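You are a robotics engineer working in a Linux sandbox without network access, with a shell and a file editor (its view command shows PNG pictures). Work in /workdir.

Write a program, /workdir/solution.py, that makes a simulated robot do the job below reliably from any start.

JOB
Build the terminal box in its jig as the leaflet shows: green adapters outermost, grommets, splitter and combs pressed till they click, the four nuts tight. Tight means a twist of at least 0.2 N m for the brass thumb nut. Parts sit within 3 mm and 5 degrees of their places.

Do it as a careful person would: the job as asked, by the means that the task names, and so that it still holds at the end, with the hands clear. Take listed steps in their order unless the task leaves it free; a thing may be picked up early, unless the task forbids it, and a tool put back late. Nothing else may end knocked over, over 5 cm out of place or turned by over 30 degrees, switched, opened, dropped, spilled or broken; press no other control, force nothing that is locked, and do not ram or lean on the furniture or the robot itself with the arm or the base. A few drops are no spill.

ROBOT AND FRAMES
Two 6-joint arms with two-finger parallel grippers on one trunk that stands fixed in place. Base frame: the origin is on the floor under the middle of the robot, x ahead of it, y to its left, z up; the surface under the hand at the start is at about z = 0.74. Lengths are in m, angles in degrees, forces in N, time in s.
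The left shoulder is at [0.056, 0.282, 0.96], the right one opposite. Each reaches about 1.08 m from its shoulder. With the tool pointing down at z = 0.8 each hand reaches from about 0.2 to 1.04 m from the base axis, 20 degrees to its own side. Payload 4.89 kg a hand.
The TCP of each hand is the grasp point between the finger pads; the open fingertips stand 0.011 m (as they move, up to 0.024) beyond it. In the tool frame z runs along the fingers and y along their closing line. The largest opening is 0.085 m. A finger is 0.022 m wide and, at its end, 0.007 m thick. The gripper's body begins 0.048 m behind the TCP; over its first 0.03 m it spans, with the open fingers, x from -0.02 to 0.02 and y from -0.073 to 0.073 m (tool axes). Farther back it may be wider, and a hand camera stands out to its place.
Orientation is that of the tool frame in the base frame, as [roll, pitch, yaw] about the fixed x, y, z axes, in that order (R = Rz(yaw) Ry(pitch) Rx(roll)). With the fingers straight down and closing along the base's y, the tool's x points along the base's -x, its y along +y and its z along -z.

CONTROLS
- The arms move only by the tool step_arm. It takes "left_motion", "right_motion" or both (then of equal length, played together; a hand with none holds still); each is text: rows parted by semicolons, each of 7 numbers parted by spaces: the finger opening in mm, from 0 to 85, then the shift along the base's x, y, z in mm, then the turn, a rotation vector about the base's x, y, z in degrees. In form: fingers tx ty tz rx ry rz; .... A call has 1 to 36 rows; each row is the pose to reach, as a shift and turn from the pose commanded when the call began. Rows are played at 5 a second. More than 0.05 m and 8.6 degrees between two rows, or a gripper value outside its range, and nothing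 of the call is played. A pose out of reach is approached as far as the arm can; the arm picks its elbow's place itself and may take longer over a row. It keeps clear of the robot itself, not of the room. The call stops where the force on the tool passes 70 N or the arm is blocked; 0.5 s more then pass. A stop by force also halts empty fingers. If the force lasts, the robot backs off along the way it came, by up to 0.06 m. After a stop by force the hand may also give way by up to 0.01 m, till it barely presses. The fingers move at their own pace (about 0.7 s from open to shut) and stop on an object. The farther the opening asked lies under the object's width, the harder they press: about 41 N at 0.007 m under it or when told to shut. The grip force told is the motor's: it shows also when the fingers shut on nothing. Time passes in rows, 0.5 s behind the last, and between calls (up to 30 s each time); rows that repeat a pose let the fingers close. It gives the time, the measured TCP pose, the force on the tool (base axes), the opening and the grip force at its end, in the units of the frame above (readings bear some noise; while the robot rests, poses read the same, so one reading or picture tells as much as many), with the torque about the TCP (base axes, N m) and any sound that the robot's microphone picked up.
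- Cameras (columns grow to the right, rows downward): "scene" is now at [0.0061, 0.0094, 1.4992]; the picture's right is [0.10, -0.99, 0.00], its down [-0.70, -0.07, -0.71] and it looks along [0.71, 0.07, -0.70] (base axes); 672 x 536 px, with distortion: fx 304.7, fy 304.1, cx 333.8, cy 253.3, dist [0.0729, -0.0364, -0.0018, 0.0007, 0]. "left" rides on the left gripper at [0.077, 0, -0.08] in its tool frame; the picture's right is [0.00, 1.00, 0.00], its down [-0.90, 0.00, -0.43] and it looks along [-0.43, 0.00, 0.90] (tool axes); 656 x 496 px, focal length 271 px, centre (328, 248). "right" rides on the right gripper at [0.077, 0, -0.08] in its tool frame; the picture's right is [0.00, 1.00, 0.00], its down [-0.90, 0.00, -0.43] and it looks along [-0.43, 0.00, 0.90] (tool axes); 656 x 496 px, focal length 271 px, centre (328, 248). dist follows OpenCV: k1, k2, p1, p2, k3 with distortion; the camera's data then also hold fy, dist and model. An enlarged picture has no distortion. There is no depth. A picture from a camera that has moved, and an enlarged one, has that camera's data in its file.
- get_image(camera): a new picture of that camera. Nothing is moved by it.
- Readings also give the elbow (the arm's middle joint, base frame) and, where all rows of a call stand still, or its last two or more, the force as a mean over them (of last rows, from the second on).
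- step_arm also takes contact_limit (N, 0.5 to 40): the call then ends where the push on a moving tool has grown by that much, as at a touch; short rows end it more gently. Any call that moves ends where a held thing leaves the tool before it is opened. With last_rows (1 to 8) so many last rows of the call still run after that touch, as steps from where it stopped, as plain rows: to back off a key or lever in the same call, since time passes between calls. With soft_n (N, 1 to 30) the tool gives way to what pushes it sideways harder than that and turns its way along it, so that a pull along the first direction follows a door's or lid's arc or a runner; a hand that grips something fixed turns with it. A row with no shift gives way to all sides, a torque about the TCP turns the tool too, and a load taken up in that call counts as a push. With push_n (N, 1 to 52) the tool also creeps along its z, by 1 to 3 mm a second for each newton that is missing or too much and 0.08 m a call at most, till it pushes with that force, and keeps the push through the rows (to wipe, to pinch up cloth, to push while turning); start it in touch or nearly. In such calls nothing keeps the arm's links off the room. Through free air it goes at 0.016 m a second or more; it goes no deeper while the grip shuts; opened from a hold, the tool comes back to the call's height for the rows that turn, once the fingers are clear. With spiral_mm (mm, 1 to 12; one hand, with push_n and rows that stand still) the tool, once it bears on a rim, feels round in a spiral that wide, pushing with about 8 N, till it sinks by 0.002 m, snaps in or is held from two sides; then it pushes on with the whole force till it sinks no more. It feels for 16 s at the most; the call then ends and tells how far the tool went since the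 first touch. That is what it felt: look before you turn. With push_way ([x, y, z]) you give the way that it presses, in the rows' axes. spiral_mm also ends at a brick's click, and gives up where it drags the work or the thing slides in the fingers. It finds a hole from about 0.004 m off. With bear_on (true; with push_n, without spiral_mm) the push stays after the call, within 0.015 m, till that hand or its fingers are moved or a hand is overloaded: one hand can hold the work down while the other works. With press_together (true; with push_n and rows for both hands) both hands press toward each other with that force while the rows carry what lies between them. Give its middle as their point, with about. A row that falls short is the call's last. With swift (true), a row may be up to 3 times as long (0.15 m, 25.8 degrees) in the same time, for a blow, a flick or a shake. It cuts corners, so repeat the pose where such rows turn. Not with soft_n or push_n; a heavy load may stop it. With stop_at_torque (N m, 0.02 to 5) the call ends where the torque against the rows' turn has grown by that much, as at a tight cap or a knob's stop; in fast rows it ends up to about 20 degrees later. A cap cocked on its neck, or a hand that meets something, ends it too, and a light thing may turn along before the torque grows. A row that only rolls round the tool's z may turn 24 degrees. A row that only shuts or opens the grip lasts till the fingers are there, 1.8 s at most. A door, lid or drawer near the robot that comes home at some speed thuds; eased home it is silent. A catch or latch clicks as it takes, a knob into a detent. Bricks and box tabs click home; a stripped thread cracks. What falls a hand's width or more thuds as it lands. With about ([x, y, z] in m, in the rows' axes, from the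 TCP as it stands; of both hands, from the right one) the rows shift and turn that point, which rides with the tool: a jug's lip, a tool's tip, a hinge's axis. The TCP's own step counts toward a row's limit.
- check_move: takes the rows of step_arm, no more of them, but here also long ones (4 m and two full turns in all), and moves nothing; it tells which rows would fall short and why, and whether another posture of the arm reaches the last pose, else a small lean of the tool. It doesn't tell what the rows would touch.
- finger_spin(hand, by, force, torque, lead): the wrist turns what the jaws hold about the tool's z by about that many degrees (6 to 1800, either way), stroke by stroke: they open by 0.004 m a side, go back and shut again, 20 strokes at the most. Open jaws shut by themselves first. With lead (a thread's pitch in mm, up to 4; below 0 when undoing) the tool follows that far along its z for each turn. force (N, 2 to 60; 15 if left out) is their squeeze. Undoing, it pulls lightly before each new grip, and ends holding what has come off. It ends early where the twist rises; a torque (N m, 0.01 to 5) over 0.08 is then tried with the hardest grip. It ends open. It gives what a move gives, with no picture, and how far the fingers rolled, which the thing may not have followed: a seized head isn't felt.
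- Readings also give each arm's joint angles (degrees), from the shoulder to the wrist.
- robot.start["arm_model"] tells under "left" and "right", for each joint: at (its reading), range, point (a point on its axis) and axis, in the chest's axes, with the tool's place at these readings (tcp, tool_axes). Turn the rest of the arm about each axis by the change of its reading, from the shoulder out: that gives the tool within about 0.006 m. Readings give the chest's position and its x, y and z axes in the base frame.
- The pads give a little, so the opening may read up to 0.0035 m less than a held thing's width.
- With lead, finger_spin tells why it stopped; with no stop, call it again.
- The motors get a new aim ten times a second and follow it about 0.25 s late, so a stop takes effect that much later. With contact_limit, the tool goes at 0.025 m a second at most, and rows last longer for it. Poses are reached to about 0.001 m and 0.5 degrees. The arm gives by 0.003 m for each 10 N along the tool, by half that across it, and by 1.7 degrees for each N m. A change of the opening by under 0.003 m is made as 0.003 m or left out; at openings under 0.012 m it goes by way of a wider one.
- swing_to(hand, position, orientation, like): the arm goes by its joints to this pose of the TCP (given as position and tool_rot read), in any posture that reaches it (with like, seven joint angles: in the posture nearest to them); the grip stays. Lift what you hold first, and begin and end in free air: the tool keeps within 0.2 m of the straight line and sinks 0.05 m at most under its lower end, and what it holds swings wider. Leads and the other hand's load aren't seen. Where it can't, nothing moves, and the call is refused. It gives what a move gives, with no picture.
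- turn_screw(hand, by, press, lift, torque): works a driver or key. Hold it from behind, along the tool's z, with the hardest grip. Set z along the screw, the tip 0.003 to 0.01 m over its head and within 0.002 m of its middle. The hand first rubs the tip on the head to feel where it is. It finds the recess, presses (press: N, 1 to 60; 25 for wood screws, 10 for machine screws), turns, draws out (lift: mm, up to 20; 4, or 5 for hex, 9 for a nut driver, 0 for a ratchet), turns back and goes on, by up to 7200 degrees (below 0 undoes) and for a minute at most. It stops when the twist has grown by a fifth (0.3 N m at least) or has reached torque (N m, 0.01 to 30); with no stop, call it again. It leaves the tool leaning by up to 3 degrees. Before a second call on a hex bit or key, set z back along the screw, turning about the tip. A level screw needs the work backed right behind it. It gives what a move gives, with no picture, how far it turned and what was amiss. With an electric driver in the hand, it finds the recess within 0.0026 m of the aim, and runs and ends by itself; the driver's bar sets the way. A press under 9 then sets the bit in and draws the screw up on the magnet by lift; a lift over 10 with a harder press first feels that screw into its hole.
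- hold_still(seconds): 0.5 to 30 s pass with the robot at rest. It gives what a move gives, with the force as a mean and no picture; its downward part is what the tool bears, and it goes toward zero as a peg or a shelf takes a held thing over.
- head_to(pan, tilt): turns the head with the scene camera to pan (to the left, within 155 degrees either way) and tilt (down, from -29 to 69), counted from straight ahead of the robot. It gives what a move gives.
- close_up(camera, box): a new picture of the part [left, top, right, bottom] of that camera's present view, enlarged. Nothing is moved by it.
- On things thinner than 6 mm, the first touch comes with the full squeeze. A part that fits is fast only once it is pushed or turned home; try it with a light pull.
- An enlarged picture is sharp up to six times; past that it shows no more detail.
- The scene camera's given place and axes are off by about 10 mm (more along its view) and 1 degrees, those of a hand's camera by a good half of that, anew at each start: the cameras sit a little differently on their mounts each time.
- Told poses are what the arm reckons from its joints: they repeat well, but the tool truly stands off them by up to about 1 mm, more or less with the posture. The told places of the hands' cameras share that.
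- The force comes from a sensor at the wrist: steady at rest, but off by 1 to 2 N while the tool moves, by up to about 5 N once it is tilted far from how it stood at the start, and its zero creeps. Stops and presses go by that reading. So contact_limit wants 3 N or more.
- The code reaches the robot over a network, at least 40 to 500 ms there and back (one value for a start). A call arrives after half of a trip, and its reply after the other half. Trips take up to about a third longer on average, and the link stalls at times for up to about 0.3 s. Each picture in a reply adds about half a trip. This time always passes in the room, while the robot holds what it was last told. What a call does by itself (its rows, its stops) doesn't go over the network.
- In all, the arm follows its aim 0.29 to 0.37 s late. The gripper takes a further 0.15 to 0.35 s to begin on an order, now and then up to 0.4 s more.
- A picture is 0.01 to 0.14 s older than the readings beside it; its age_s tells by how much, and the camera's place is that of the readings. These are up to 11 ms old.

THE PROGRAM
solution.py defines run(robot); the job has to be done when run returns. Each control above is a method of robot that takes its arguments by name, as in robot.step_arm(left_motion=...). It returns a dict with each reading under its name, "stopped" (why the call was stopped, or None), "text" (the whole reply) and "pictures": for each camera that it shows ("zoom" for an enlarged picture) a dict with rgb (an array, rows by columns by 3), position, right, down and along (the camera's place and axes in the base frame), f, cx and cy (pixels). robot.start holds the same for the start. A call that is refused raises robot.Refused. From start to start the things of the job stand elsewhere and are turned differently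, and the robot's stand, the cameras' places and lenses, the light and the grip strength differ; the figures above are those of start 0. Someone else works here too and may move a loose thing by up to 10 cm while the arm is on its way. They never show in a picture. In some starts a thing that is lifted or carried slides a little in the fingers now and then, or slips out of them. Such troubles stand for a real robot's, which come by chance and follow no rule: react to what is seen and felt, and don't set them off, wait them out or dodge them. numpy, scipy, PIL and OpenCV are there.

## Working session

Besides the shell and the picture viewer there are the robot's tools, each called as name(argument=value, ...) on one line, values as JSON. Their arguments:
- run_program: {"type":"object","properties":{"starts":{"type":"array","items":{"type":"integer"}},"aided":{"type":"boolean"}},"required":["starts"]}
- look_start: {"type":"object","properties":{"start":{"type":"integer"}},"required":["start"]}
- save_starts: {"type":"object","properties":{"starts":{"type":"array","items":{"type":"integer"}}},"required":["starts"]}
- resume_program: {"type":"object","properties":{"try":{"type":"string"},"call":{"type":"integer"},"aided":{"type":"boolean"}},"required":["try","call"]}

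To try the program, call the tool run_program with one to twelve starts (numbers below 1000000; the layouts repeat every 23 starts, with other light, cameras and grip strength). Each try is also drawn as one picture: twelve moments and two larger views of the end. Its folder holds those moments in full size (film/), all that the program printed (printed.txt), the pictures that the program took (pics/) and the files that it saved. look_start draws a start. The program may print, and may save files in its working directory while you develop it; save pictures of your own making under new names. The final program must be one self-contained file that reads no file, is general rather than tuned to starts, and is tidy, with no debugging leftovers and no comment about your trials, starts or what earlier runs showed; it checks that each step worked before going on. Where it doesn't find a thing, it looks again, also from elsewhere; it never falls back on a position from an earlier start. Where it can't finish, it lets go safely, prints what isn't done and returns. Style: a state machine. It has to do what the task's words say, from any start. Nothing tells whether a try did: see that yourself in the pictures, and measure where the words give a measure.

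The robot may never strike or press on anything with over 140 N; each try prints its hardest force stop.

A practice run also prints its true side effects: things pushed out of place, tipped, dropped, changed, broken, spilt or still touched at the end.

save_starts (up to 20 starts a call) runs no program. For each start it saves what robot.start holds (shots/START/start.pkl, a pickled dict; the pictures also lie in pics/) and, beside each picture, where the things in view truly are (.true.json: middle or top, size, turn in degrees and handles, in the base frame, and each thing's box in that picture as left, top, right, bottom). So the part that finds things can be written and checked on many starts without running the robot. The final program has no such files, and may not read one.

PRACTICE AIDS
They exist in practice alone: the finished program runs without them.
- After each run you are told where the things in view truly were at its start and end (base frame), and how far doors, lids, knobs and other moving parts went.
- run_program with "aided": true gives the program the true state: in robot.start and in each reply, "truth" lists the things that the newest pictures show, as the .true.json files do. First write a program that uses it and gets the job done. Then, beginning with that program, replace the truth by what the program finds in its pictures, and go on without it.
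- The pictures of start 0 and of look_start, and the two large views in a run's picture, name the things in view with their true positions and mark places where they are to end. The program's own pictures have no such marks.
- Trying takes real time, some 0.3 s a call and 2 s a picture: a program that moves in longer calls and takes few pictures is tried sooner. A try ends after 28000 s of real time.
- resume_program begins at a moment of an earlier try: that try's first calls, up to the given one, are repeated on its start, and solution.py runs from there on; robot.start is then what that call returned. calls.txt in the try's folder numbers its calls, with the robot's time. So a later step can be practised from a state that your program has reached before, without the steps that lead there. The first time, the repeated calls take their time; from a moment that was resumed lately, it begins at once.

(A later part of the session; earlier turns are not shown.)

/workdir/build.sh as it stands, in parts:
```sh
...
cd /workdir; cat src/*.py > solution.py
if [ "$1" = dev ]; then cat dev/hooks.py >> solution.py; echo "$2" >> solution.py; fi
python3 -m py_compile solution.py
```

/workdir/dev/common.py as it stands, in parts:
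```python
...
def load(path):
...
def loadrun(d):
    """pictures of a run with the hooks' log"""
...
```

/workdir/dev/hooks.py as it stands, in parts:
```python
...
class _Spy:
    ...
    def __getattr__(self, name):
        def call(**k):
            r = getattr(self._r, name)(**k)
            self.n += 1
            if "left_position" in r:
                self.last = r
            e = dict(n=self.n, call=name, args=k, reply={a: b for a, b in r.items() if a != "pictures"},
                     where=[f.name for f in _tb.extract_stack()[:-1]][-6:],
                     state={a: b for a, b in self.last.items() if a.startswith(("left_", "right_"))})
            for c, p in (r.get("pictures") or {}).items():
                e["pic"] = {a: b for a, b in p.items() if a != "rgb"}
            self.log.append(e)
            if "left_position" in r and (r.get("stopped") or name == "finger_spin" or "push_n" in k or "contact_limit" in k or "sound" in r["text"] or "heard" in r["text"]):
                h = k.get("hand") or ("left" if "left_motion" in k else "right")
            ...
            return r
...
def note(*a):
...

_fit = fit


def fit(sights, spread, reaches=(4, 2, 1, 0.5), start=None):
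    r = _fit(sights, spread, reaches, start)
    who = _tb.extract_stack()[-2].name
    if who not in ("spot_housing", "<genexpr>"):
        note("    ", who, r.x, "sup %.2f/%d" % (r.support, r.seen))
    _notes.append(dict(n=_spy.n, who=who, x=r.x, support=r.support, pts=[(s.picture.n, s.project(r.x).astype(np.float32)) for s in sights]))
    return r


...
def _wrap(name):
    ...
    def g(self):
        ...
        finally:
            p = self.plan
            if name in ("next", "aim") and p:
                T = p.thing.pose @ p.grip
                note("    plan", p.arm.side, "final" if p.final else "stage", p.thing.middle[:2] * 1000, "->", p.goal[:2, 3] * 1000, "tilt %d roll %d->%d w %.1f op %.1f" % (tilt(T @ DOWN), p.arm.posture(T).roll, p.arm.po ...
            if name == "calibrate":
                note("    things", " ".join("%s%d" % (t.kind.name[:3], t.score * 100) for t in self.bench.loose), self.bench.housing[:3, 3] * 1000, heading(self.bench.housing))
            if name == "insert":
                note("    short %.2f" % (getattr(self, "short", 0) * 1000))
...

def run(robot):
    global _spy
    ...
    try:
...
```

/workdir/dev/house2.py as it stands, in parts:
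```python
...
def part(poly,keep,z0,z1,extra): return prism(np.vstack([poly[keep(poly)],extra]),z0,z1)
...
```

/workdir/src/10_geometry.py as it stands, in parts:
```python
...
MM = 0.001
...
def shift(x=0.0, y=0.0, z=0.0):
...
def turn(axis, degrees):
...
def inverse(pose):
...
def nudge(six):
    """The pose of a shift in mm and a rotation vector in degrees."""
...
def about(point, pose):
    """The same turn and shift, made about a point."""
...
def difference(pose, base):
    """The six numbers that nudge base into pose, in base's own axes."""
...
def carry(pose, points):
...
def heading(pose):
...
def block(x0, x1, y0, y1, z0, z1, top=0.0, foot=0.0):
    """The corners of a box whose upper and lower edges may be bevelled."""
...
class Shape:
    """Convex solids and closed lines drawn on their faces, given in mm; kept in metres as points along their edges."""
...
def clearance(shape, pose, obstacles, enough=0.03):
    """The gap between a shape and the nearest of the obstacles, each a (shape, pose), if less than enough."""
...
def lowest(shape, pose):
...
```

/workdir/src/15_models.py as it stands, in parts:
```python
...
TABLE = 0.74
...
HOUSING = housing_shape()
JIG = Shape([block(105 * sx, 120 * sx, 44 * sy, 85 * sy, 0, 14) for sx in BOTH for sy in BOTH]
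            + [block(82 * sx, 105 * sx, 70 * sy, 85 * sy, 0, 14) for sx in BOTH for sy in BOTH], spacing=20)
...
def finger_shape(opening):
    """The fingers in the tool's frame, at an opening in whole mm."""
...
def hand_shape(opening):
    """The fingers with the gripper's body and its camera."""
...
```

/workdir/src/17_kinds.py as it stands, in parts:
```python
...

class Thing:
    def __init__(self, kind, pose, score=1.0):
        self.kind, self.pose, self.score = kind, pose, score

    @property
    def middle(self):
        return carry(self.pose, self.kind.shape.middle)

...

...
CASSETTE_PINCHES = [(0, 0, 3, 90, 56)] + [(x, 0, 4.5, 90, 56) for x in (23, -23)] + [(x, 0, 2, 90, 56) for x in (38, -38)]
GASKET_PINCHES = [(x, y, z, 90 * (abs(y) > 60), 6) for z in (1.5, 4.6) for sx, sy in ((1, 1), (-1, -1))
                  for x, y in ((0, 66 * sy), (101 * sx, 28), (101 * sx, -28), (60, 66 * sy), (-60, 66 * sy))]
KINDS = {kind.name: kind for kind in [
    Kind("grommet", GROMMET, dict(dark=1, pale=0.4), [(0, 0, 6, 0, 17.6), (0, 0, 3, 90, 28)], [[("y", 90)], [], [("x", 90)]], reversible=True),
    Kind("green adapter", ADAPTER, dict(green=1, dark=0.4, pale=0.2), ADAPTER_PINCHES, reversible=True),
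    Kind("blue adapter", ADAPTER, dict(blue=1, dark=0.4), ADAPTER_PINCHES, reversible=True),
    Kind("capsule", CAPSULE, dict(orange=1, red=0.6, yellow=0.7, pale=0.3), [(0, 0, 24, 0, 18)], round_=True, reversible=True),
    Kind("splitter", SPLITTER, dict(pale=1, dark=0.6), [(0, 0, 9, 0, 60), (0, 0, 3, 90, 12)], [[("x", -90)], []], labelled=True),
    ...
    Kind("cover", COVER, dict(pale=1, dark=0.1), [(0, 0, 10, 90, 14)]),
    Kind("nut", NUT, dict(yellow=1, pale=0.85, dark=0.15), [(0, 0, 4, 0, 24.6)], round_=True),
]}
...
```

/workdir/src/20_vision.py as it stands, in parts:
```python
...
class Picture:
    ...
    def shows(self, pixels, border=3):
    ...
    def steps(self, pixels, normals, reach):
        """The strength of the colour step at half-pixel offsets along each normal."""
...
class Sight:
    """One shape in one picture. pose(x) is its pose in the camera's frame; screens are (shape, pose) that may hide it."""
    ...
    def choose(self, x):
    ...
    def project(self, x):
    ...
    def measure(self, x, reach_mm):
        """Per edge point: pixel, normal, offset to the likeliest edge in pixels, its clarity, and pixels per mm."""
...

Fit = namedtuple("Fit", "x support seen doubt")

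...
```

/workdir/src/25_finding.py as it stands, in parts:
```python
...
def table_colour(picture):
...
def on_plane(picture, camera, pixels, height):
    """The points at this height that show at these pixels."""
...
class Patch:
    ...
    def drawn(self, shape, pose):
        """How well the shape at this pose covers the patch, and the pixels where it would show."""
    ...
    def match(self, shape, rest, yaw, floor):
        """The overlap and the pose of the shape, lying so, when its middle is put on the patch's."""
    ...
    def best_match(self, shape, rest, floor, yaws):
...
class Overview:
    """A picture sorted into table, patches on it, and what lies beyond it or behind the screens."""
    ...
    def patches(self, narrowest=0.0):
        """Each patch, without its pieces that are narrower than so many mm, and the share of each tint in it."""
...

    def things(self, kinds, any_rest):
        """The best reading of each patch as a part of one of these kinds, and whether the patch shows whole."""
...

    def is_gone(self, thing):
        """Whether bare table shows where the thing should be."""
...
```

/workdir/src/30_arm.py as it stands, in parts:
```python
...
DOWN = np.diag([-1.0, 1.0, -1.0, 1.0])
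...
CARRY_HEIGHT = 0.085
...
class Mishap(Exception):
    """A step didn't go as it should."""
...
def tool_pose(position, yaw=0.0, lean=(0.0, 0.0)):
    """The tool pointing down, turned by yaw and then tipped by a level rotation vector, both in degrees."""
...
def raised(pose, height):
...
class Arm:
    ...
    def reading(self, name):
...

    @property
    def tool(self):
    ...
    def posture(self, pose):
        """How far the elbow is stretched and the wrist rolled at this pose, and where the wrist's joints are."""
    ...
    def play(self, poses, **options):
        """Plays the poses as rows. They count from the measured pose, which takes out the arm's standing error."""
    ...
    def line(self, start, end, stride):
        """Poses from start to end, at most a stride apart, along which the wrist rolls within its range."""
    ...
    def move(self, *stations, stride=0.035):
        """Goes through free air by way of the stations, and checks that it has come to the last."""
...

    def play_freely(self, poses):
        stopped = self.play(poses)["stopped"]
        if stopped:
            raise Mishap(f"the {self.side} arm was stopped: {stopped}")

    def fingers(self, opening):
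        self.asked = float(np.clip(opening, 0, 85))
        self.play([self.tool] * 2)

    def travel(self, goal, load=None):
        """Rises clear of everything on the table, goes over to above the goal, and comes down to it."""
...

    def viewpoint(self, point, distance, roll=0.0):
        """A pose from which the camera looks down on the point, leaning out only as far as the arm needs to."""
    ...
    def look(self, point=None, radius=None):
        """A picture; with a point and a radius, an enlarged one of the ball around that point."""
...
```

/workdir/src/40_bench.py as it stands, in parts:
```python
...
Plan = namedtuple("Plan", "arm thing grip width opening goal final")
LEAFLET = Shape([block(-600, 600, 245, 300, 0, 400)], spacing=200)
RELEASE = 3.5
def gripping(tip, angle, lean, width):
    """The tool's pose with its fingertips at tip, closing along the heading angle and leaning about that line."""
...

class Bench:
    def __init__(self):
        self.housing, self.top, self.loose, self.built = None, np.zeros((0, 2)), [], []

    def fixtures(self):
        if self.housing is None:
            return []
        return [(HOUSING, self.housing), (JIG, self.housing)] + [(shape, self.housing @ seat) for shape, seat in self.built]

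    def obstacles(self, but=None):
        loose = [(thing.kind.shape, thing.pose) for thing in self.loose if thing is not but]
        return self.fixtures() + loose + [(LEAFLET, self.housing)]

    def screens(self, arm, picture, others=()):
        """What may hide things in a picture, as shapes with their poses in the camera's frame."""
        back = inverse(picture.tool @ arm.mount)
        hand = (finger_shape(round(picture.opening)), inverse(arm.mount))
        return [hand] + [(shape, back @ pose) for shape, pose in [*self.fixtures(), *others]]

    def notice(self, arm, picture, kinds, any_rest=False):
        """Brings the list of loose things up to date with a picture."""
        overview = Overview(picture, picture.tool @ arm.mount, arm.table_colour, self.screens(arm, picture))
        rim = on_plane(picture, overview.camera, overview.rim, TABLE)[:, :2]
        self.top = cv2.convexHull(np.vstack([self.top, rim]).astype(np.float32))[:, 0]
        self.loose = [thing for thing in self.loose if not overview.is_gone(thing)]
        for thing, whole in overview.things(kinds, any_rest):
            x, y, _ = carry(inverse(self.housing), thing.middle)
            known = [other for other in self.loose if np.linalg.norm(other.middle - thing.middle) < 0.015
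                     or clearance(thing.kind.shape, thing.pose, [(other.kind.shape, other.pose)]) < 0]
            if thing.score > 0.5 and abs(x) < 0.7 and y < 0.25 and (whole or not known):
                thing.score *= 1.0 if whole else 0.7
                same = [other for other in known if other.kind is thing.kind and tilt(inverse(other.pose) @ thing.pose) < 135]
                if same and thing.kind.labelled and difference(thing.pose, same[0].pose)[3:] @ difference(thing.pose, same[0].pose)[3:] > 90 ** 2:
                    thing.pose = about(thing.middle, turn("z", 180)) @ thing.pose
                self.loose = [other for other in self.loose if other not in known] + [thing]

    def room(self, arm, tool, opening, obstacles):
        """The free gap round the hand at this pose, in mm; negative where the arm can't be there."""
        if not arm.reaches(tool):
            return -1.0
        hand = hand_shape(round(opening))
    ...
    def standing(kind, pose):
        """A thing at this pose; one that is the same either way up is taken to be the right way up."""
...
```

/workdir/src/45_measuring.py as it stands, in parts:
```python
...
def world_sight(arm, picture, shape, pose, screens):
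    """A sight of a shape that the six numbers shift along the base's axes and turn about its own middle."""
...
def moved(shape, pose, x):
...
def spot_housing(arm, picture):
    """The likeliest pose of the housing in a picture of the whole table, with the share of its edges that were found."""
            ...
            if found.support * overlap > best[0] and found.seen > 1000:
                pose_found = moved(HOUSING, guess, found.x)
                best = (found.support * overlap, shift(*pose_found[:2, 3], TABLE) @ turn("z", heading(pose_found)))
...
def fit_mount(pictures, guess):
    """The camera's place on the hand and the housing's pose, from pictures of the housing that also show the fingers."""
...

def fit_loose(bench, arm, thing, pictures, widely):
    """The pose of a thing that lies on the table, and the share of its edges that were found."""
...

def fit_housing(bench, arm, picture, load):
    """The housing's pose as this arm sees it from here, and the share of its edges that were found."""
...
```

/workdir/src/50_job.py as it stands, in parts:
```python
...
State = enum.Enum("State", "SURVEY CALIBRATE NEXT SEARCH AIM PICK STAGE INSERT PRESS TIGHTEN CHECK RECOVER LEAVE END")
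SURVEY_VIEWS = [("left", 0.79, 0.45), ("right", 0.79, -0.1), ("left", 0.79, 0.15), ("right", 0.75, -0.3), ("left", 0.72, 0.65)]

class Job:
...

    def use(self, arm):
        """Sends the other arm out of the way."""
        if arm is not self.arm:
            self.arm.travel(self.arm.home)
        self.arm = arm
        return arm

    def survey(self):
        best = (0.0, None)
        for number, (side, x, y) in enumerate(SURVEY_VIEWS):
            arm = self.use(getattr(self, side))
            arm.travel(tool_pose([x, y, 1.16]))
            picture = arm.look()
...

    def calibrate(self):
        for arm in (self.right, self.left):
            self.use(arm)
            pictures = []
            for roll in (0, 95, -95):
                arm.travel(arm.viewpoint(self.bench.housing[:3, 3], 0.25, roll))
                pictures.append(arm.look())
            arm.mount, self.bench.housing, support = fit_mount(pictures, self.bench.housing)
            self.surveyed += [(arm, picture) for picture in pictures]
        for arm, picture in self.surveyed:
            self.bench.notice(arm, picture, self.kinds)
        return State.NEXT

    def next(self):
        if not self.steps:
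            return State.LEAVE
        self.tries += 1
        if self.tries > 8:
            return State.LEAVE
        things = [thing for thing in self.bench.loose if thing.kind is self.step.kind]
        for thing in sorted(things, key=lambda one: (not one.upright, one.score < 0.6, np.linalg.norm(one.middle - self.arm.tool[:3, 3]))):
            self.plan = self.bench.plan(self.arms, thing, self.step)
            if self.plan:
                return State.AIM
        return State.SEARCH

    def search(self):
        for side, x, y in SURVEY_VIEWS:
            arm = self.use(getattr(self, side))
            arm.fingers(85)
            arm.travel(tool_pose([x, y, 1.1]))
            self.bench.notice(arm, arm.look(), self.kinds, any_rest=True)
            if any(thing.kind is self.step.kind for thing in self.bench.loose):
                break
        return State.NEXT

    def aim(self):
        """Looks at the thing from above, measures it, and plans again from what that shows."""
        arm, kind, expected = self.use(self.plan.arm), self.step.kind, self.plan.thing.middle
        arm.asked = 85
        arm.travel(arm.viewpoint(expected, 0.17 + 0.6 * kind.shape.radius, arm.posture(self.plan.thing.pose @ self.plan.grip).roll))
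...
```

View /workdir/v/a.png

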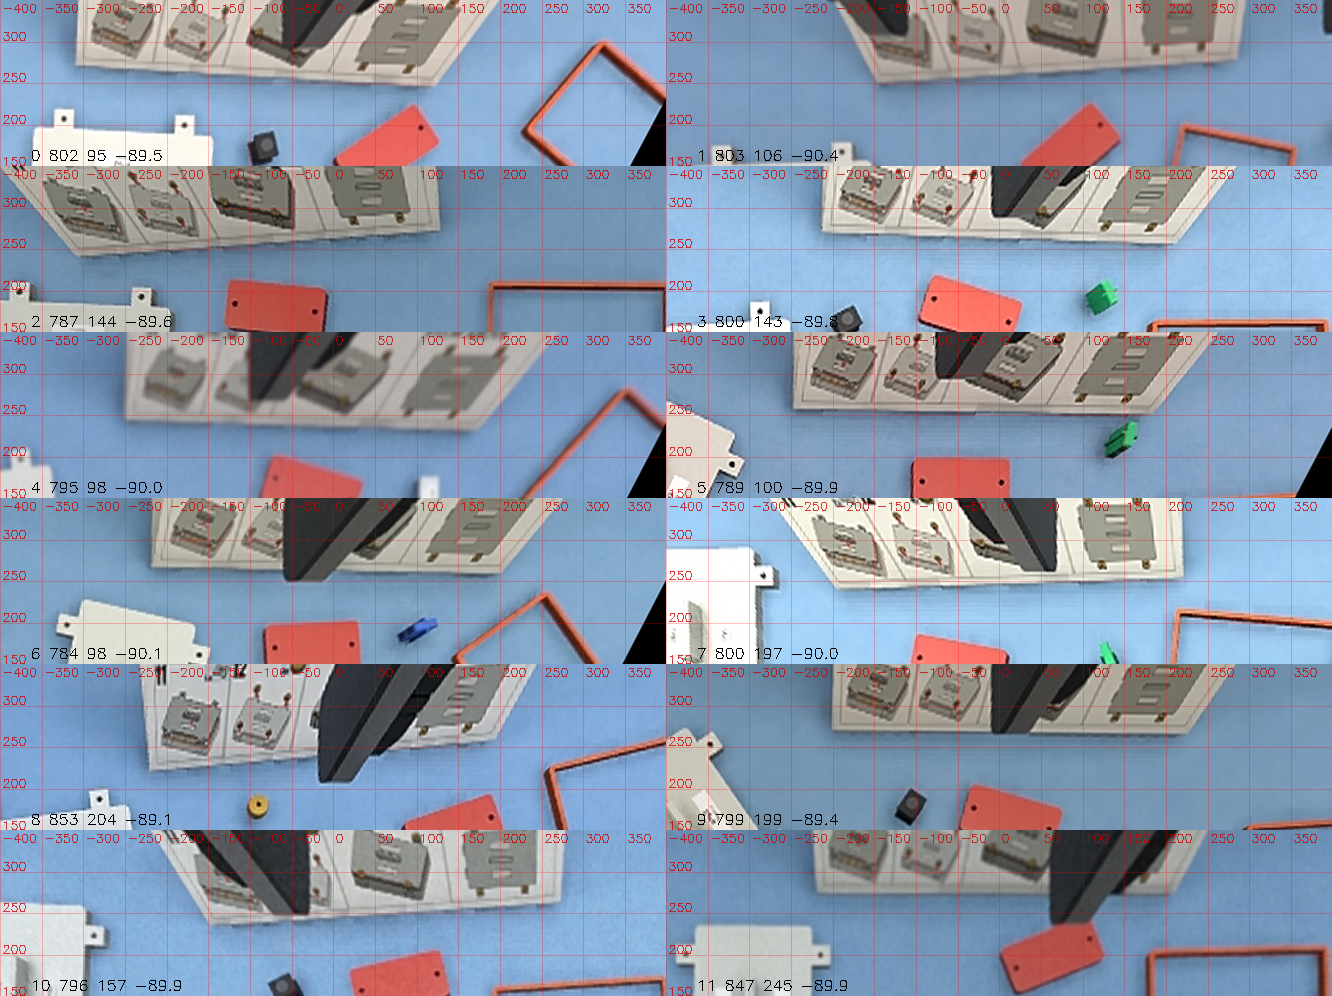

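```bash
cd /workdir && python3 - <<'E'
def sub(f,a,b,new):
    s=open(f).read(); i=s.index(a); j=s.index(b,i) if b else len(s); open(f,'w').write(s[:i]+new+s[j:])
def rep(f,a,b):
    s=open(f).read(); assert a in s,a; open(f,'w').write(s.replace(a,b))
f='src/17_kinds.py'
sub(f,'class Thing:','    @property','''class Thing:
    """A loose part. Its rivals are other poses that would look much the same from afar."""

    def __init__(self, kind, pose, score=1.0, rivals=()):
        self.kind, self.pose, self.score, self.rivals = kind, pose, score, rivals

''')
rep(f,'[(0, 0, 6, 0, 17.6), (0, 0, 3, 90, 28)], [[("y", 90)], [], [("x", 90)]], reversible=True)','[(0, 0, 6, 0, 18), (0, 0, 3, 90, 28)], [[("y", 90)], [], [("x", 90)], [("x", 180)]])')
rep(f,'(101 * sx, 28), (101 * sx, -28), (60, 66 * sy), (-60, 66 * sy))]','(101.25 * sx, 28), (101.25 * sx, -28), (60, 66.25 * sy), (-60, 66.25 * sy))]')
rep(f,'((0, 66 * sy),','((0, 66.25 * sy),'); rep(f,'90 * (abs(y) > 60), 6)','90 * (abs(y) > 60), 5.5)')
rep(f,'[(0, 0, 4, 0, 24.6)]','[(0, 0, 4, 0, 24.6)]')

f='src/20_vision.py'
sub(f,'Fit = namedtuple',None,'''Fit = namedtuple("Fit", "x support supports seen")


def fit(sights, spread, reaches=(4, 2, 1, 0.5), start=None):
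    """Finds the numbers x, each expected within its spread of zero, that lay the shapes' edges on the pictures' edges.

    support is the share of the visible edges that were found, supports that in each sight, and seen their length in mm.
    """
    spread = np.asarray(spread, float)
    free = np.flatnonzero(spread > 0)
    x = np.zeros(len(spread)) if start is None else np.array(start, float)
    prior = np.diag(spread[free] ** -2.0)
    found, total = np.zeros((2, len(sights)))
    for reach, first in itertools.product(reaches, (True, False, False)):
        normal, pull = prior.copy(), -prior @ x[free]
        for number, sight in enumerate(sights):
            if first:
                sight.choose(x)
            found[number] = total[number] = 0.0
            if len(sight.chosen):
                pixels, normals, offset, clarity, weight, scale = sight.measure(x, reach)
                slopes = np.array([((sight.project(x + 0.01 * np.eye(len(x))[k]) - pixels) * normals).sum(1) / 0.01
                                   for k in free]).T
                weight = weight * sight.shape.spacing / MM
                noise = np.hypot(0.5, 0.2 * scale)
                trust = weight * clarity / noise ** 2 / 4 / (1 + (offset / np.maximum(0.4 * reach * scale, 0.5)) ** 2)
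                normal += slopes.T @ (slopes * trust[:, None])
                pull += slopes.T @ (trust * offset)
                found[number] = weight @ (clarity * np.exp(-(offset / np.maximum(0.45 * scale, 1.1)) ** 2))
                total[number] = weight.sum()
        x[free] += np.linalg.solve(normal, pull)
    return Fit(x, found.sum() / (total.sum() + 1e-9), found / (total + 1e-9), total.sum())


''')

f='src/25_finding.py'
sub(f,'    def things(self','    def is_gone','''    def things(self, kinds, known, any_rest):
        """The best reading of each patch as a known thing or a part of one of these kinds, and whether it shows whole."""
        for patch, shares in self.patches():
            tinted = {kind: sum(min(shares[name], most) for name, most in kind.tints.items()) for kind in kinds}
            readings = [Thing(thing.kind, thing.pose, 1.05 * patch.drawn(thing.kind.shape, thing.pose)[0] * tinted[thing.kind])
                        for thing in known if thing.kind in tinted]
            for kind in kinds:
                for rest in kind.rests if any_rest else kind.rests[:kind.usual]:
                    if tinted[kind] > 0.4 and patch.match(kind.shape, rest, 0, TABLE)[0] > (0.2 if kind.shape.radius < 0.1 else 0.0):
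                        yaws = [0] if kind.round and abs(rest[2, 2]) > 0.9 else range(0, 180, 12)
                        overlap, pose = patch.best_match(kind.shape, rest, TABLE, yaws)
                        readings.append(Thing(kind, pose, overlap * tinted[kind] * (1.0 if rest is kind.rests[0] else 0.97)))
            best = max(readings, key=lambda thing: thing.score, default=None)
            if best:
                best.rivals = [one.pose for one in readings if one is not best and one.kind is best.kind and one.score > 0.8 * best.score]
                yield best, patch.whole

    def foot_points(self, housing):
        """Points behind the housing, in its frame, where the bare table ends at something wide and pale."""
        x, y = np.meshgrid(np.arange(-0.4, 0.4, 0.01), np.arange(0.17, 0.37, 0.002), indexing="ij")
        pixels = self.picture.pixels(carry(inverse(self.camera) @ housing, np.stack([x, y, 0 * x], -1)))
        columns, rows = np.clip(pixels.round().astype(int), 0, self.picture.size - 1).transpose(2, 0, 1)
        tints = np.where(self.hidden[rows, columns], -1, self.tints[rows, columns])
        runs = np.lib.stride_tricks.sliding_window_view(tints, 18, axis=1)
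        ends = np.all(runs[..., :3] == 0, -1) & np.all(runs[..., 3:] > 0, -1) & ((runs == 1).sum(-1) > 6)
        return np.c_[x[:, 3:-14][ends], y[:, 3:-14][ends]]

''')

f='src/40_bench.py'
rep(f,'LEAFLET = Shape([block(-600, 600, 245, 300, 0, 400)], spacing=200)','LEAFLET = Shape([block(-235, 235, 0, 120, 0, 330)], spacing=40)')
sub(f,'class Bench:','    def room(','''class Bench:
    """The housing's pose, what is built into it, the leaflet, the outline of the table's top, and the loose things."""

    def __init__(self):
        self.housing, self.built, self.leaflet, self.top, self.loose = None, [], [], np.zeros((0, 2)), []

    def fixtures(self):
        built = [(shape, self.housing @ seat) for shape, seat in self.built]
        return [(HOUSING, self.housing), (JIG, self.housing)] + built + self.leaflet

    def obstacles(self, but=None):
        return self.fixtures() + [(thing.kind.shape, thing.pose) for thing in self.loose if thing is not but]

    def screens(self, arm, picture, others=()):
        """What may hide things in a picture, as shapes with their poses in the camera's frame."""
        back = inverse(picture.tool @ arm.mount)
        hand = (finger_shape(round(picture.opening)), inverse(arm.mount))
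        return [hand] + [(shape, back @ pose) for shape, pose in [*self.fixtures(), *others]]

    def overview(self, arm, picture, load=()):
        return Overview(picture, picture.tool @ arm.mount, arm.table_colour, self.screens(arm, picture, load))

    def find_leaflet(self, views):
        """Takes the longest straight run of foot points in these views for the leaflet's lower edge."""
        x, y = np.vstack([self.overview(arm, picture).foot_points(self.housing) for arm, picture in views]).T
        lines = itertools.product(np.arange(0.18, 0.34, 0.003), np.arange(-0.2, 0.2, 0.01))
        on_line = max((np.abs(y - offset - slope * x) < 0.004 for offset, slope in lines), key=np.sum)
        if len(np.unique(x[on_line])) > 15:
            slope, offset = np.polyfit(x[on_line], y[on_line], 1)
            middle = (x[on_line].min() + x[on_line].max()) / 2
            foot = shift(middle, offset + slope * middle - 0.004) @ turn("z", math.degrees(math.atan(slope)))
            self.leaflet = [(LEAFLET, self.housing @ foot)]

    def notice(self, arm, picture, kinds, any_rest=False, load=()):
        """Brings the list of loose things up to date with a picture."""
        overview = self.overview(arm, picture, load)
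        rim = on_plane(picture, overview.camera, overview.rim, TABLE)[:, :2]
        self.top = cv2.convexHull(np.vstack([self.top, rim]).astype(np.float32))[:, 0]
        self.loose = [thing for thing in self.loose if not overview.is_gone(thing)]
        for thing, whole in overview.things(kinds, self.loose, any_rest):
            known = [other for other in self.loose if np.linalg.norm(other.middle - thing.middle) < 0.015
                     or clearance(thing.kind.shape, thing.pose, [(other.kind.shape, other.pose)]) < 0]
            if thing.score > 0.5 and np.linalg.norm(thing.middle[:2]) < 1.25 and (whole or not known):
                thing.score *= 1.0 if whole else 0.7
                self.loose = [other for other in self.loose if other not in known] + [thing]

''')

f='src/45_measuring.py'
sub(f,'def fit_loose','def fit_housing','''def fit_loose(bench, arm, thing, pictures, guesses):
    """The pose, near one of the guesses, of a thing on the table, and the share of its edges found in the last picture."""
    shape = thing.kind.shape
    others = [(other.kind.shape, other.pose) for other in bench.loose
              if other is not thing and np.linalg.norm(other.middle - thing.middle) < other.kind.shape.radius + 0.1]
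    screens = [bench.screens(arm, picture, others) for picture in pictures]
    best = (None, -1.0)
    for guess in guesses:
        sights = [world_sight(arm, picture, shape, guess, hiding) for picture, hiding in zip(pictures, screens)]
        spread = [4, 4, 0.3, 0, 0, 0 if thing.kind.round and abs(guess[2, 2]) > 0.9 else 6]
        found = fit(sights, spread, (3, 2, 1, 0.5) if len(pictures) == 1 else (1.5, 1, 0.5))
        if found.supports[-1] > best[1] + 0.01:
            best = (moved(shape, guess, found.x), found.supports[-1])
    return best


def likely_poses(thing):
    """The thing's pose and its rivals; those of a small thing also turned by quarters, which its outline hardly shows."""
    turns = (0, 180, 90, 270) if thing.kind.shape.radius < 0.04 else (0,)
    return [about(carry(pose, thing.kind.shape.middle), turn("z", angle)) @ pose for pose in [thing.pose, *thing.rivals] for angle in turns]


def fit_held(arm, picture, shape, held):
    """The pose of a held part in the tool's frame, and the share of its edges that were found.

    One picture tells little of depth, so the part is taken to be as deep as it was gripped unless it has clearly slid.
    """
    screens = [(finger_shape(round(picture.opening)), inverse(arm.mount))]
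    sight = Sight(picture, shape, lambda x: inverse(arm.mount) @ nudge(x) @ held, screens)
    firm = fit([sight], [0.7, 0.4, 0.1, 0.5, 0.3, 0.5], (1.5, 1, 0.5))
    loose = fit([sight], [3, 0.5, 3, 1.5, 6, 1.5], (4, 2, 1, 0.5))
    found = loose if abs(firm.x[0]) > 0.8 or loose.support > firm.support + 0.12 else firm
    return nudge(found.x) @ held, found.support


def fit_seated(bench, arm, picture, shape, seat):
    """How a built-in part lies against its seat, as six numbers, and the share of its edges that were found."""
    sight = world_sight(arm, picture, shape, seat, bench.screens(arm, picture))
    found = fit([sight], [0.5, 0.5, 3, 1, 1, 1], (3, 2, 1, 0.5))
    return found.x, found.support


''')
rep(f,'''        pose_found = moved(HOUSING, guess, found.x)''','''        pose_found = moved(HOUSING, guess, found.x)''')

f='src/30_arm.py'
sub(f,'    def travel(','    def viewpoint','''    def travel(self, goal, walls=(), load=None):
        """Rises clear of everything on the table, goes over to above the goal, off the walls, and comes down to it."""
        def corners(pose):
            points = carry(pose, hand_shape(round(self.asked)).corners)
            return np.vstack([points, carry(pose @ load[1], load[0].corners)]) if load else points

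        def high(pose):
            return raised(pose, max(0.0, TABLE + CARRY_HEIGHT - corners(pose)[:, 2].min()))

        def clear(pose):
            for shape, wall in walls:
                x, y, z = carry(inverse(wall), corners(pose)).T
                near = (np.abs(x) < shape.high[0] + 0.04) & (z < shape.high[2] + 0.02)
                pose = shift(*-wall[:3, 1] * np.max(y[near] + 0.015, initial=0.0)) @ pose
            return high(pose)

        start, end = high(self.tool), high(goal)
        self.move(start, *[clear(pose) for pose in self.line(start, end, 0.035)[:-1]], end, goal)

    def lower(self, goal, limit):
        """Goes slowly toward the goal till the push has grown by the limit; tells how far short of it the tool stands."""
        self.check(self.play(self.line(self.tool, raised(goal, -0.0005), 0.002), contact_limit=limit), touch=True)
        return self.tool[2, 3] - goal[2, 3]

    def push(self, force, seconds, **options):
        self.check(self.play([self.tool] * round(5 * seconds), push_n=force, **options), touch=True)

    def rise(self, height):
        """Goes straight up by at least this height, also from a pose in which the arm presses on something."""
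        give = 0.0005 * max(0.0, self.reading("force")[2])
        self.play_freely(self.line(self.tool, raised(self.tool, height + give), 0.008))

''')
sub(f,'    def play_freely','    def fingers','''    def play_freely(self, poses):
        self.check(self.play(poses))

    def check(self, reply, touch=False):
        stopped = reply["stopped"]
        if stopped and not touch:
            raise Mishap(f"the {self.side} arm was stopped: {stopped}")

''')

f='src/50_job.py'
sub(f,'    def use(self','    def survey','''    def use(self, arm):
        """Sends the other arm out of the way."""
        if arm is not self.arm:
            self.go(self.arm.home)
        self.arm = arm
        return arm

    def go(self, goal):
        self.arm.travel(goal, self.bench.leaflet, None if self.held is None else (self.step.kind.shape, self.held))

''')
sub(f,'    def calibrate(','def run(robot)','''    def calibrate(self):
        for arm in (self.right, self.left):
            self.use(arm)
            pictures = []
            for roll in (0, 95, -95):
                self.go(arm.viewpoint(self.bench.housing[:3, 3], 0.25, roll))
                pictures.append(arm.look())
            arm.mount, self.bench.housing, support = fit_mount(pictures, self.bench.housing)
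            self.surveyed += [(arm, picture) for picture in pictures]
        self.bench.find_leaflet(self.surveyed)
        for arm, picture in self.surveyed:
            self.bench.notice(arm, picture, self.kinds)
        return State.NEXT

    def next(self):
        if not self.steps:
            return State.LEAVE
        self.tries += 1
        if self.tries > 10:
            return State.LEAVE
        things = [thing for thing in self.bench.loose if thing.kind is self.step.kind]
        for thing in sorted(things, key=lambda one: (not one.upright, one.score < 0.6, np.linalg.norm(one.middle - self.arm.tool[:3, 3]))):
            self.plan = self.bench.plan(self.arms, thing, self.step)
            if self.plan:
                return State.AIM
        return State.SEARCH

    def search(self):
        for side, x, y in SURVEY_VIEWS:
            arm = self.use(getattr(self, side))
            arm.asked = 85
            self.go(tool_pose([x, y, 1.1]))
            self.bench.notice(arm, arm.look(), self.kinds, any_rest=True)
            if any(thing.kind is self.step.kind for thing in self.bench.loose):
                break
        return State.NEXT

    def aim(self):
        """Looks at the thing from above, measures it, and plans again from what that shows."""
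        arm, kind, expected = self.use(self.plan.arm), self.step.kind, self.plan.thing.middle
        arm.asked = 85
        self.go(arm.viewpoint(expected, 0.17 + 0.6 * kind.shape.radius, arm.posture(self.plan.thing.pose @ self.plan.grip).roll))
        self.bench.notice(arm, arm.look(), self.kinds, any_rest=True)
        things = [thing for thing in self.bench.loose if thing.kind is kind and np.linalg.norm(thing.middle - expected) < 0.03]
        if not things:
            return State.NEXT
        self.thing = thing = things[0]
        self.overhead = arm.look(thing.middle, kind.shape.radius + 0.008)
        pose, support = fit_loose(self.bench, arm, thing, [self.overhead], likely_poses(thing))
        if support < SURE:
            thing.score = 0.5
            return State.NEXT
        thing.pose = self.bench.standing(kind, pose).pose
        self.plan = self.bench.plan([arm] + [other for other in self.arms if other is not arm], thing, self.step)
        return State.PICK if self.plan and self.plan.arm is arm else State.NEXT

    def pick(self):
        plan, arm, thing, shape = self.plan, self.arm, self.thing, self.step.kind.shape
        grasp = plan.thing.pose @ plan.grip
        above = max(0.012, carry(thing.pose, shape.corners)[:, 2].max() + 0.006 - lowest(hand_shape(round(plan.opening)), grasp))
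        arm.asked = plan.opening
        self.go(raised(grasp, above))
        near = arm.look(thing.middle, shape.radius + 0.008)
        pose, support = fit_loose(self.bench, arm, thing, [self.overhead, near], [thing.pose])
        if support < SURE:
            raise Mishap(f"the {thing.kind.name} isn't where it was")
        grasp = pose @ inverse(thing.pose) @ grasp
        thing.pose = pose
        arm.move(raised(grasp, above))
        if arm.lower(raised(grasp, 0.0005), 6) > 0.002:
            raise Mishap(f"the fingers met something on their way to the {thing.kind.name}")
        arm.move(grasp)
        arm.fingers(plan.width - 8)
        if not plan.width - 4 < arm.opening < plan.width + 2:
            raise Mishap(f"the {thing.kind.name} isn't between the fingers")
        error = difference(arm.tool, grasp)
        self.held = nudge(-error * [1, 0, 1, 0, 1, 0]) @ inverse(plan.grip)
        self.bench.loose.remove(thing)
        arm.rise(0.015)
        return State.INSERT if plan.final else State.STAGE

    def look_at_load(self):
        arm, shape = self.arm, self.step.kind.shape
        picture = arm.look(carry(arm.tool @ self.held, shape.middle), shape.radius + 0.005)
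        self.held, support = fit_held(arm, picture, shape, self.held)

    def stage(self):
        plan, arm, kind = self.plan, self.arm, self.step.kind
        self.go(raised(plan.goal, 0.012) @ inverse(self.held))
        self.look_at_load()
        down = plan.goal @ inverse(self.held)
        arm.move(raised(down, 0.006))
        arm.lower(raised(down, -0.001), 4)
        arm.fingers(plan.opening)
        self.held = None
        self.bench.loose.append(self.bench.standing(kind, plan.goal))
        arm.rise(0.04)
        return State.NEXT

    def insert(self):
        plan, arm, step, shape = self.plan, self.arm, self.step, self.step.kind.shape
        depth = step.entry - step.seat[2, 3]
        self.go(raised(plan.goal, depth + 0.008) @ inverse(self.held))
        self.look_at_load()
        housing, support = fit_housing(self.bench, arm, arm.look(), [(shape, arm.tool @ self.held)])
        self.seat = housing @ inverse(self.bench.housing) @ plan.goal
        seated = self.seat @ inverse(self.held)
        arm.move(raised(seated, depth + 0.002))
        self.link.heard = ""
        self.short = arm.lower(seated, 8)
        if step.finish == "tighten":
            return State.TIGHTEN
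        if self.short > (0.0035 if step.finish else 0.0015):
            arm.push(12, 3, spiral_mm=2.5)
            self.short = arm.tool[2, 3] - seated[2, 3]
        arm.fingers(plan.width + RELEASE)
        self.held = None
        arm.rise(shape.high[2] + 0.005)
        return State.PRESS if step.finish == "press" else State.CHECK

    def press(self):
        arm, shape = self.arm, self.step.kind.shape
        top = gripping(carry(self.seat, [0, 0, shape.high[2]]), heading(arm.tool @ DOWN) + 90, 0, 0)
        arm.fingers(0)
        arm.move(raised(top, self.short + 0.004))
        self.short = arm.lower(top, 5)
        for force in (20, 35, 52) if self.short < 0.005 else ():
            arm.push(force, 2)
            if "snap" in self.link.heard:
                break
        arm.rise(0.02)
        return State.CHECK

    def tighten(self):
        arm = self.arm
        for _ in range(3):
            self.link.call("finger_spin", hand=arm.side, by=1800, force=20, torque=0.3, lead=1)
        arm.asked = arm.opening
        self.held = None
        arm.rise(0.03)
        return State.CHECK

    def check(self):
        arm, shape = self.arm, self.step.kind.shape
        arm.asked = 85
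        self.go(arm.viewpoint(carry(self.seat, shape.middle), 0.17 + 0.6 * shape.radius, arm.posture(arm.tool).roll))
        off, support = fit_seated(self.bench, arm, arm.look(carry(self.seat, shape.middle), shape.radius + 0.008), shape, self.seat)
        self.bench.built.append((shape, inverse(self.bench.housing) @ self.plan.goal))
        self.steps.pop(0)
        self.tries = 0
        return State.NEXT

    def recover(self):
        if self.held is not None:
            return State.LEAVE
        self.arm.rise(0.03)
        return State.NEXT

    def leave(self):
        self.arm.fingers(min(85, self.arm.opening + 8))
        self.held = None
        self.go(self.arm.home)
        for step in self.steps:
            print(f"Not done: {step.kind.name}")
        return State.END


''')
rep(f,'SURVEY_VIEWS =','SURE = 0.35\nSURVEY_VIEWS =')
rep(f,'arm.travel(tool_pose([x, y, 1.16]))','self.go(tool_pose([x, y, 1.16]))')
f='dev/hooks.py'
rep(f,'''    if who not in ("spot_housing", "<genexpr>"):
        note("    ", who, r.x, "sup %.2f/%d" % (r.support, r.seen))''','''    if who == "fit_loose" and len(sights) == 1:
        _loose.append(r.support)
    elif who not in ("spot_housing", "<genexpr>"):
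        note("    ", who, r.x.round(1), "sup", r.supports if len(sights) > 1 else "%.2f" % r.support, int(r.seen))''')
rep(f,'_fit = fit\n','_fit = fit\n_loose = []\n')
rep(f,'''            p = self.plan
''','''            p = self.plan
            if _loose:
                note("    sup", *["%d" % (100 * v) for v in _loose])
                _loose.clear()
''')
rep(f,'if name == "insert":','if name in ("insert", "press"):')
rep(f,'''heading(self.bench.housing))''','''heading(self.bench.housing), [difference(l[1], self.bench.housing) for l in self.bench.leaflet])''')
rep(f,'''or "contact_limit" in k or''','''or''')
E
./build.sh dev && timeout 200 python3 -u - <<'E'
exec(open('/workdir/dev/common.py').read())
import time
for k in range(0,12):
    ps=loadrun(f'runs/006_start{k}')[:2]
    best=(0,None); V=[]
    for p in ps:
        arm=Arm(None,p.hand); arm.table_colour=table_colour(p); r=spot_housing(arm,p); V.append((arm,p))
        if r[0]>best[0]: best=r
    b=Bench(); b.housing=best[1]; t=time.process_time(); b.find_leaflet(V); print(k,round(best[0],2),[difference(l[1],b.housing).round(1) for l in b.leaflet],round(time.process_time()-t,2),end=' ')
    for a,p in V: b.notice(a,p,list(KINDS.values()))
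    print(len(b.loose)," ".join("%s%d" % (t.kind.name[:3], t.score * 100) for t in sorted(b.loose,key=lambda t:t.kind.name)))
E
```

```text
0 0.58 [array([-100. ,  254.3,    0. ,    0. ,    0. ,   -3.4])] 0.13 20 blu90 blu87 cap75 com90 com91 com45 cov97 gas83 gre83 gre85 gro72 gro73 lid94 nut94 nut93 nut94 nut77 spl88 whi96 yel91
1 0.51 [array([ 65. , 239.7,   0. ,   0. ,   0. ,   3.3])] 0.1 20 blu91 blu89 cap76 com94 com42 com93 cov98 gas75 gre88 gre90 gro74 gro83 lid94 nut94 nut94 nut91 nut82 spl85 whi98 yel90
2 0.61 [array([-105. ,  244.9,    0. ,    0. ,    0. ,    1.9])] 0.13 20 blu92 blu92 cap77 com93 com86 com40 cov96 gas59 gre85 gre91 gro92 gro93 lid95 nut94 nut93 nut92 nut91 spl93 whi97 yel59
3 0.62 [array([ -5. , 259.7,   0. ,   0. ,   0. ,  -2.2])] 0.12 24 blu85 blu81 cap78 com88 com91 com41 com40 com37 com44 cov91 gas88 gre86 gre83 gro71 gro67 lid97 nut93 nut95 nut93 nut83 spl93 spl38 whi97 yel95
4 0.45 [array([-35. , 232. ,   0. ,   0. ,   0. ,  -1.5])] 0.17 18 blu89 blu86 cap92 com93 com82 cov86 gre87 gre87 gro63 gro53 lid96 nut63 nut88 nut86 nut90 spl85 whi96 yel97
5 0.63 [array([-35. , 250. ,   0. ,   0. ,   0. ,  -0.6])] 0.11 19 blu89 blu77 cap75 com96 com91 cov91 gas86 gre89 gre87 gro79 gro62 lid97 nut94 nut93 nut94 nut87 spl93 whi97 yel91
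6 0.59 [array([ -5. , 259.6,   0. ,   0. ,   0. ,  -0.7])] 0.12 19 blu86 blu80 cap83 com93 com85 cov91 gas76 gre89 gre84 gro65 gro66 lid94 nut90 nut92 nut91 nut94 spl90 whi91 yel95
7 0.55 [array([ 10. , 244.2,   0. ,   0. ,   0. ,   1.3])] 0.15 19 blu86 blu85 cap86 com90 com86 cov89 gas85 gre86 gre85 gro75 gro83 lid96 nut60 nut93 nut93 nut94 spl85 whi96 yel91
8 0.57 [array([ -5. , 232.1,   0. ,   0. ,   0. ,   3.5])] 0.15 21 blu78 blu85 cap84 com88 com87 cov90 gas86 gre87 gre89 gro44 gro78 gro66 gro49 lid96 nut93 nut94 nut84 nut89 spl77 whi94 yel96
9 0.59 [array([ 15., 263.,   0.,   0.,   0.,  -1.])] 0.15 20 blu90 blu87 cap77 com92 com94 com36 cov96 gas73 gre89 gre89 gro82 gro68 lid96 nut95 nut93 nut93 nut88 spl80 whi96 yel80
10 0.52 [array([ 60. , 244.9,   0. ,   0. ,   0. ,   3.8])] 0.15 19 blu92 blu88 cap88 com86 com83 cov93 gas89 gre84 gre89 gro68 gro70 lid97 nut94 nut93 nut91 nut89 spl80 whi97 yel97
11 0.53 [array([-10. , 263.3,   0. ,   0. ,   0. ,  -2.3])] 0.15 19 blu89 blu84 cap80 com89 com85 cov90 gas81 gre87 gre88 gro72 gro71 lid64 nut92 nut94 nut93 nut94 spl95 whi97 yel91
```

run_program(starts=[0])

```text
start 0: the program ran to its end; ended at 1658 s after 575 calls; force stops 0; side effects: none; picture: runs/010_start0/film.png
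truly, at the start (base frame, m): green duplex adapter middle [0.622, -0.053, 0.753], turned -102.0 degrees; blue duplex adapter middle [0.741, -0.071, 0.753], turned -1.0 degrees; blue duplex adapter middle [0.634, 0.019, 0.753], turned 71.0 degrees; green duplex adapter middle [0.766, -0.193, 0.753], turned 116.0 degrees; drying capsule middle [0.72, -0.117, 0.759], turned 113.0 degrees; white splice cassette middle [0.696, 0.504, 0.746], turned -89.0 degrees; yellow splice cassette middle [0.758, 0.355, 0.746], turned -88.0 degrees; cassette lid middle [0.958, 0.044, 0.744], turned -56.0 degrees; rim gasket middle [0.967, -0.24, 0.744], turned -130.0 degrees; housing cover middle [0.91, 0.355, 0.753], turned -93.0 degrees; cable grommet middle [0.959, 0.19, 0.749], turned -77.0 degrees; cable grommet middle [0.865, 0.552, 0.749], turned -167.0 degrees; mini splitter middle [0.631, 0.101, 0.746], turned -160.0 degrees; splice comb middle [0.792, 0.58, 0.744], turned 161.0 degrees; splice comb middle [0.721, 0.603, 0.744], turned -157.0 degrees; brass thumb nut middle [0.666, 0.167, 0.747], turned -22.0 degrees
truly, at the end (base frame, m): blue duplex adapter middle [0.78, 0.034, 0.767], turned 90.0 degrees; blue duplex adapter middle [0.81, 0.034, 0.767], turned 90.0 degrees; green duplex adapter middle [0.84, 0.034, 0.767], turned 90.0 degrees; rim gasket middle [0.795, 0.1, 0.786], turned -90.0 degrees; housing cover middle [0.791, 0.1, 0.817], turned 90.0 degrees; brass thumb nut middle [0.74, 0.033, 0.809], turned -21.0 degrees; brass thumb nut middle [0.715, 0.17, 0.805], turned 128.0 degrees; brass thumb nut middle [0.714, 0.03, 0.805], turned 76.0 degrees; brass thumb nut middle [0.74, 0.17, 0.809], turned 76.0 degrees; boot guide middle [0.54, -0.755,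 0.754], turned -90.0 degrees
PICK: the grommet isn't where it was
```

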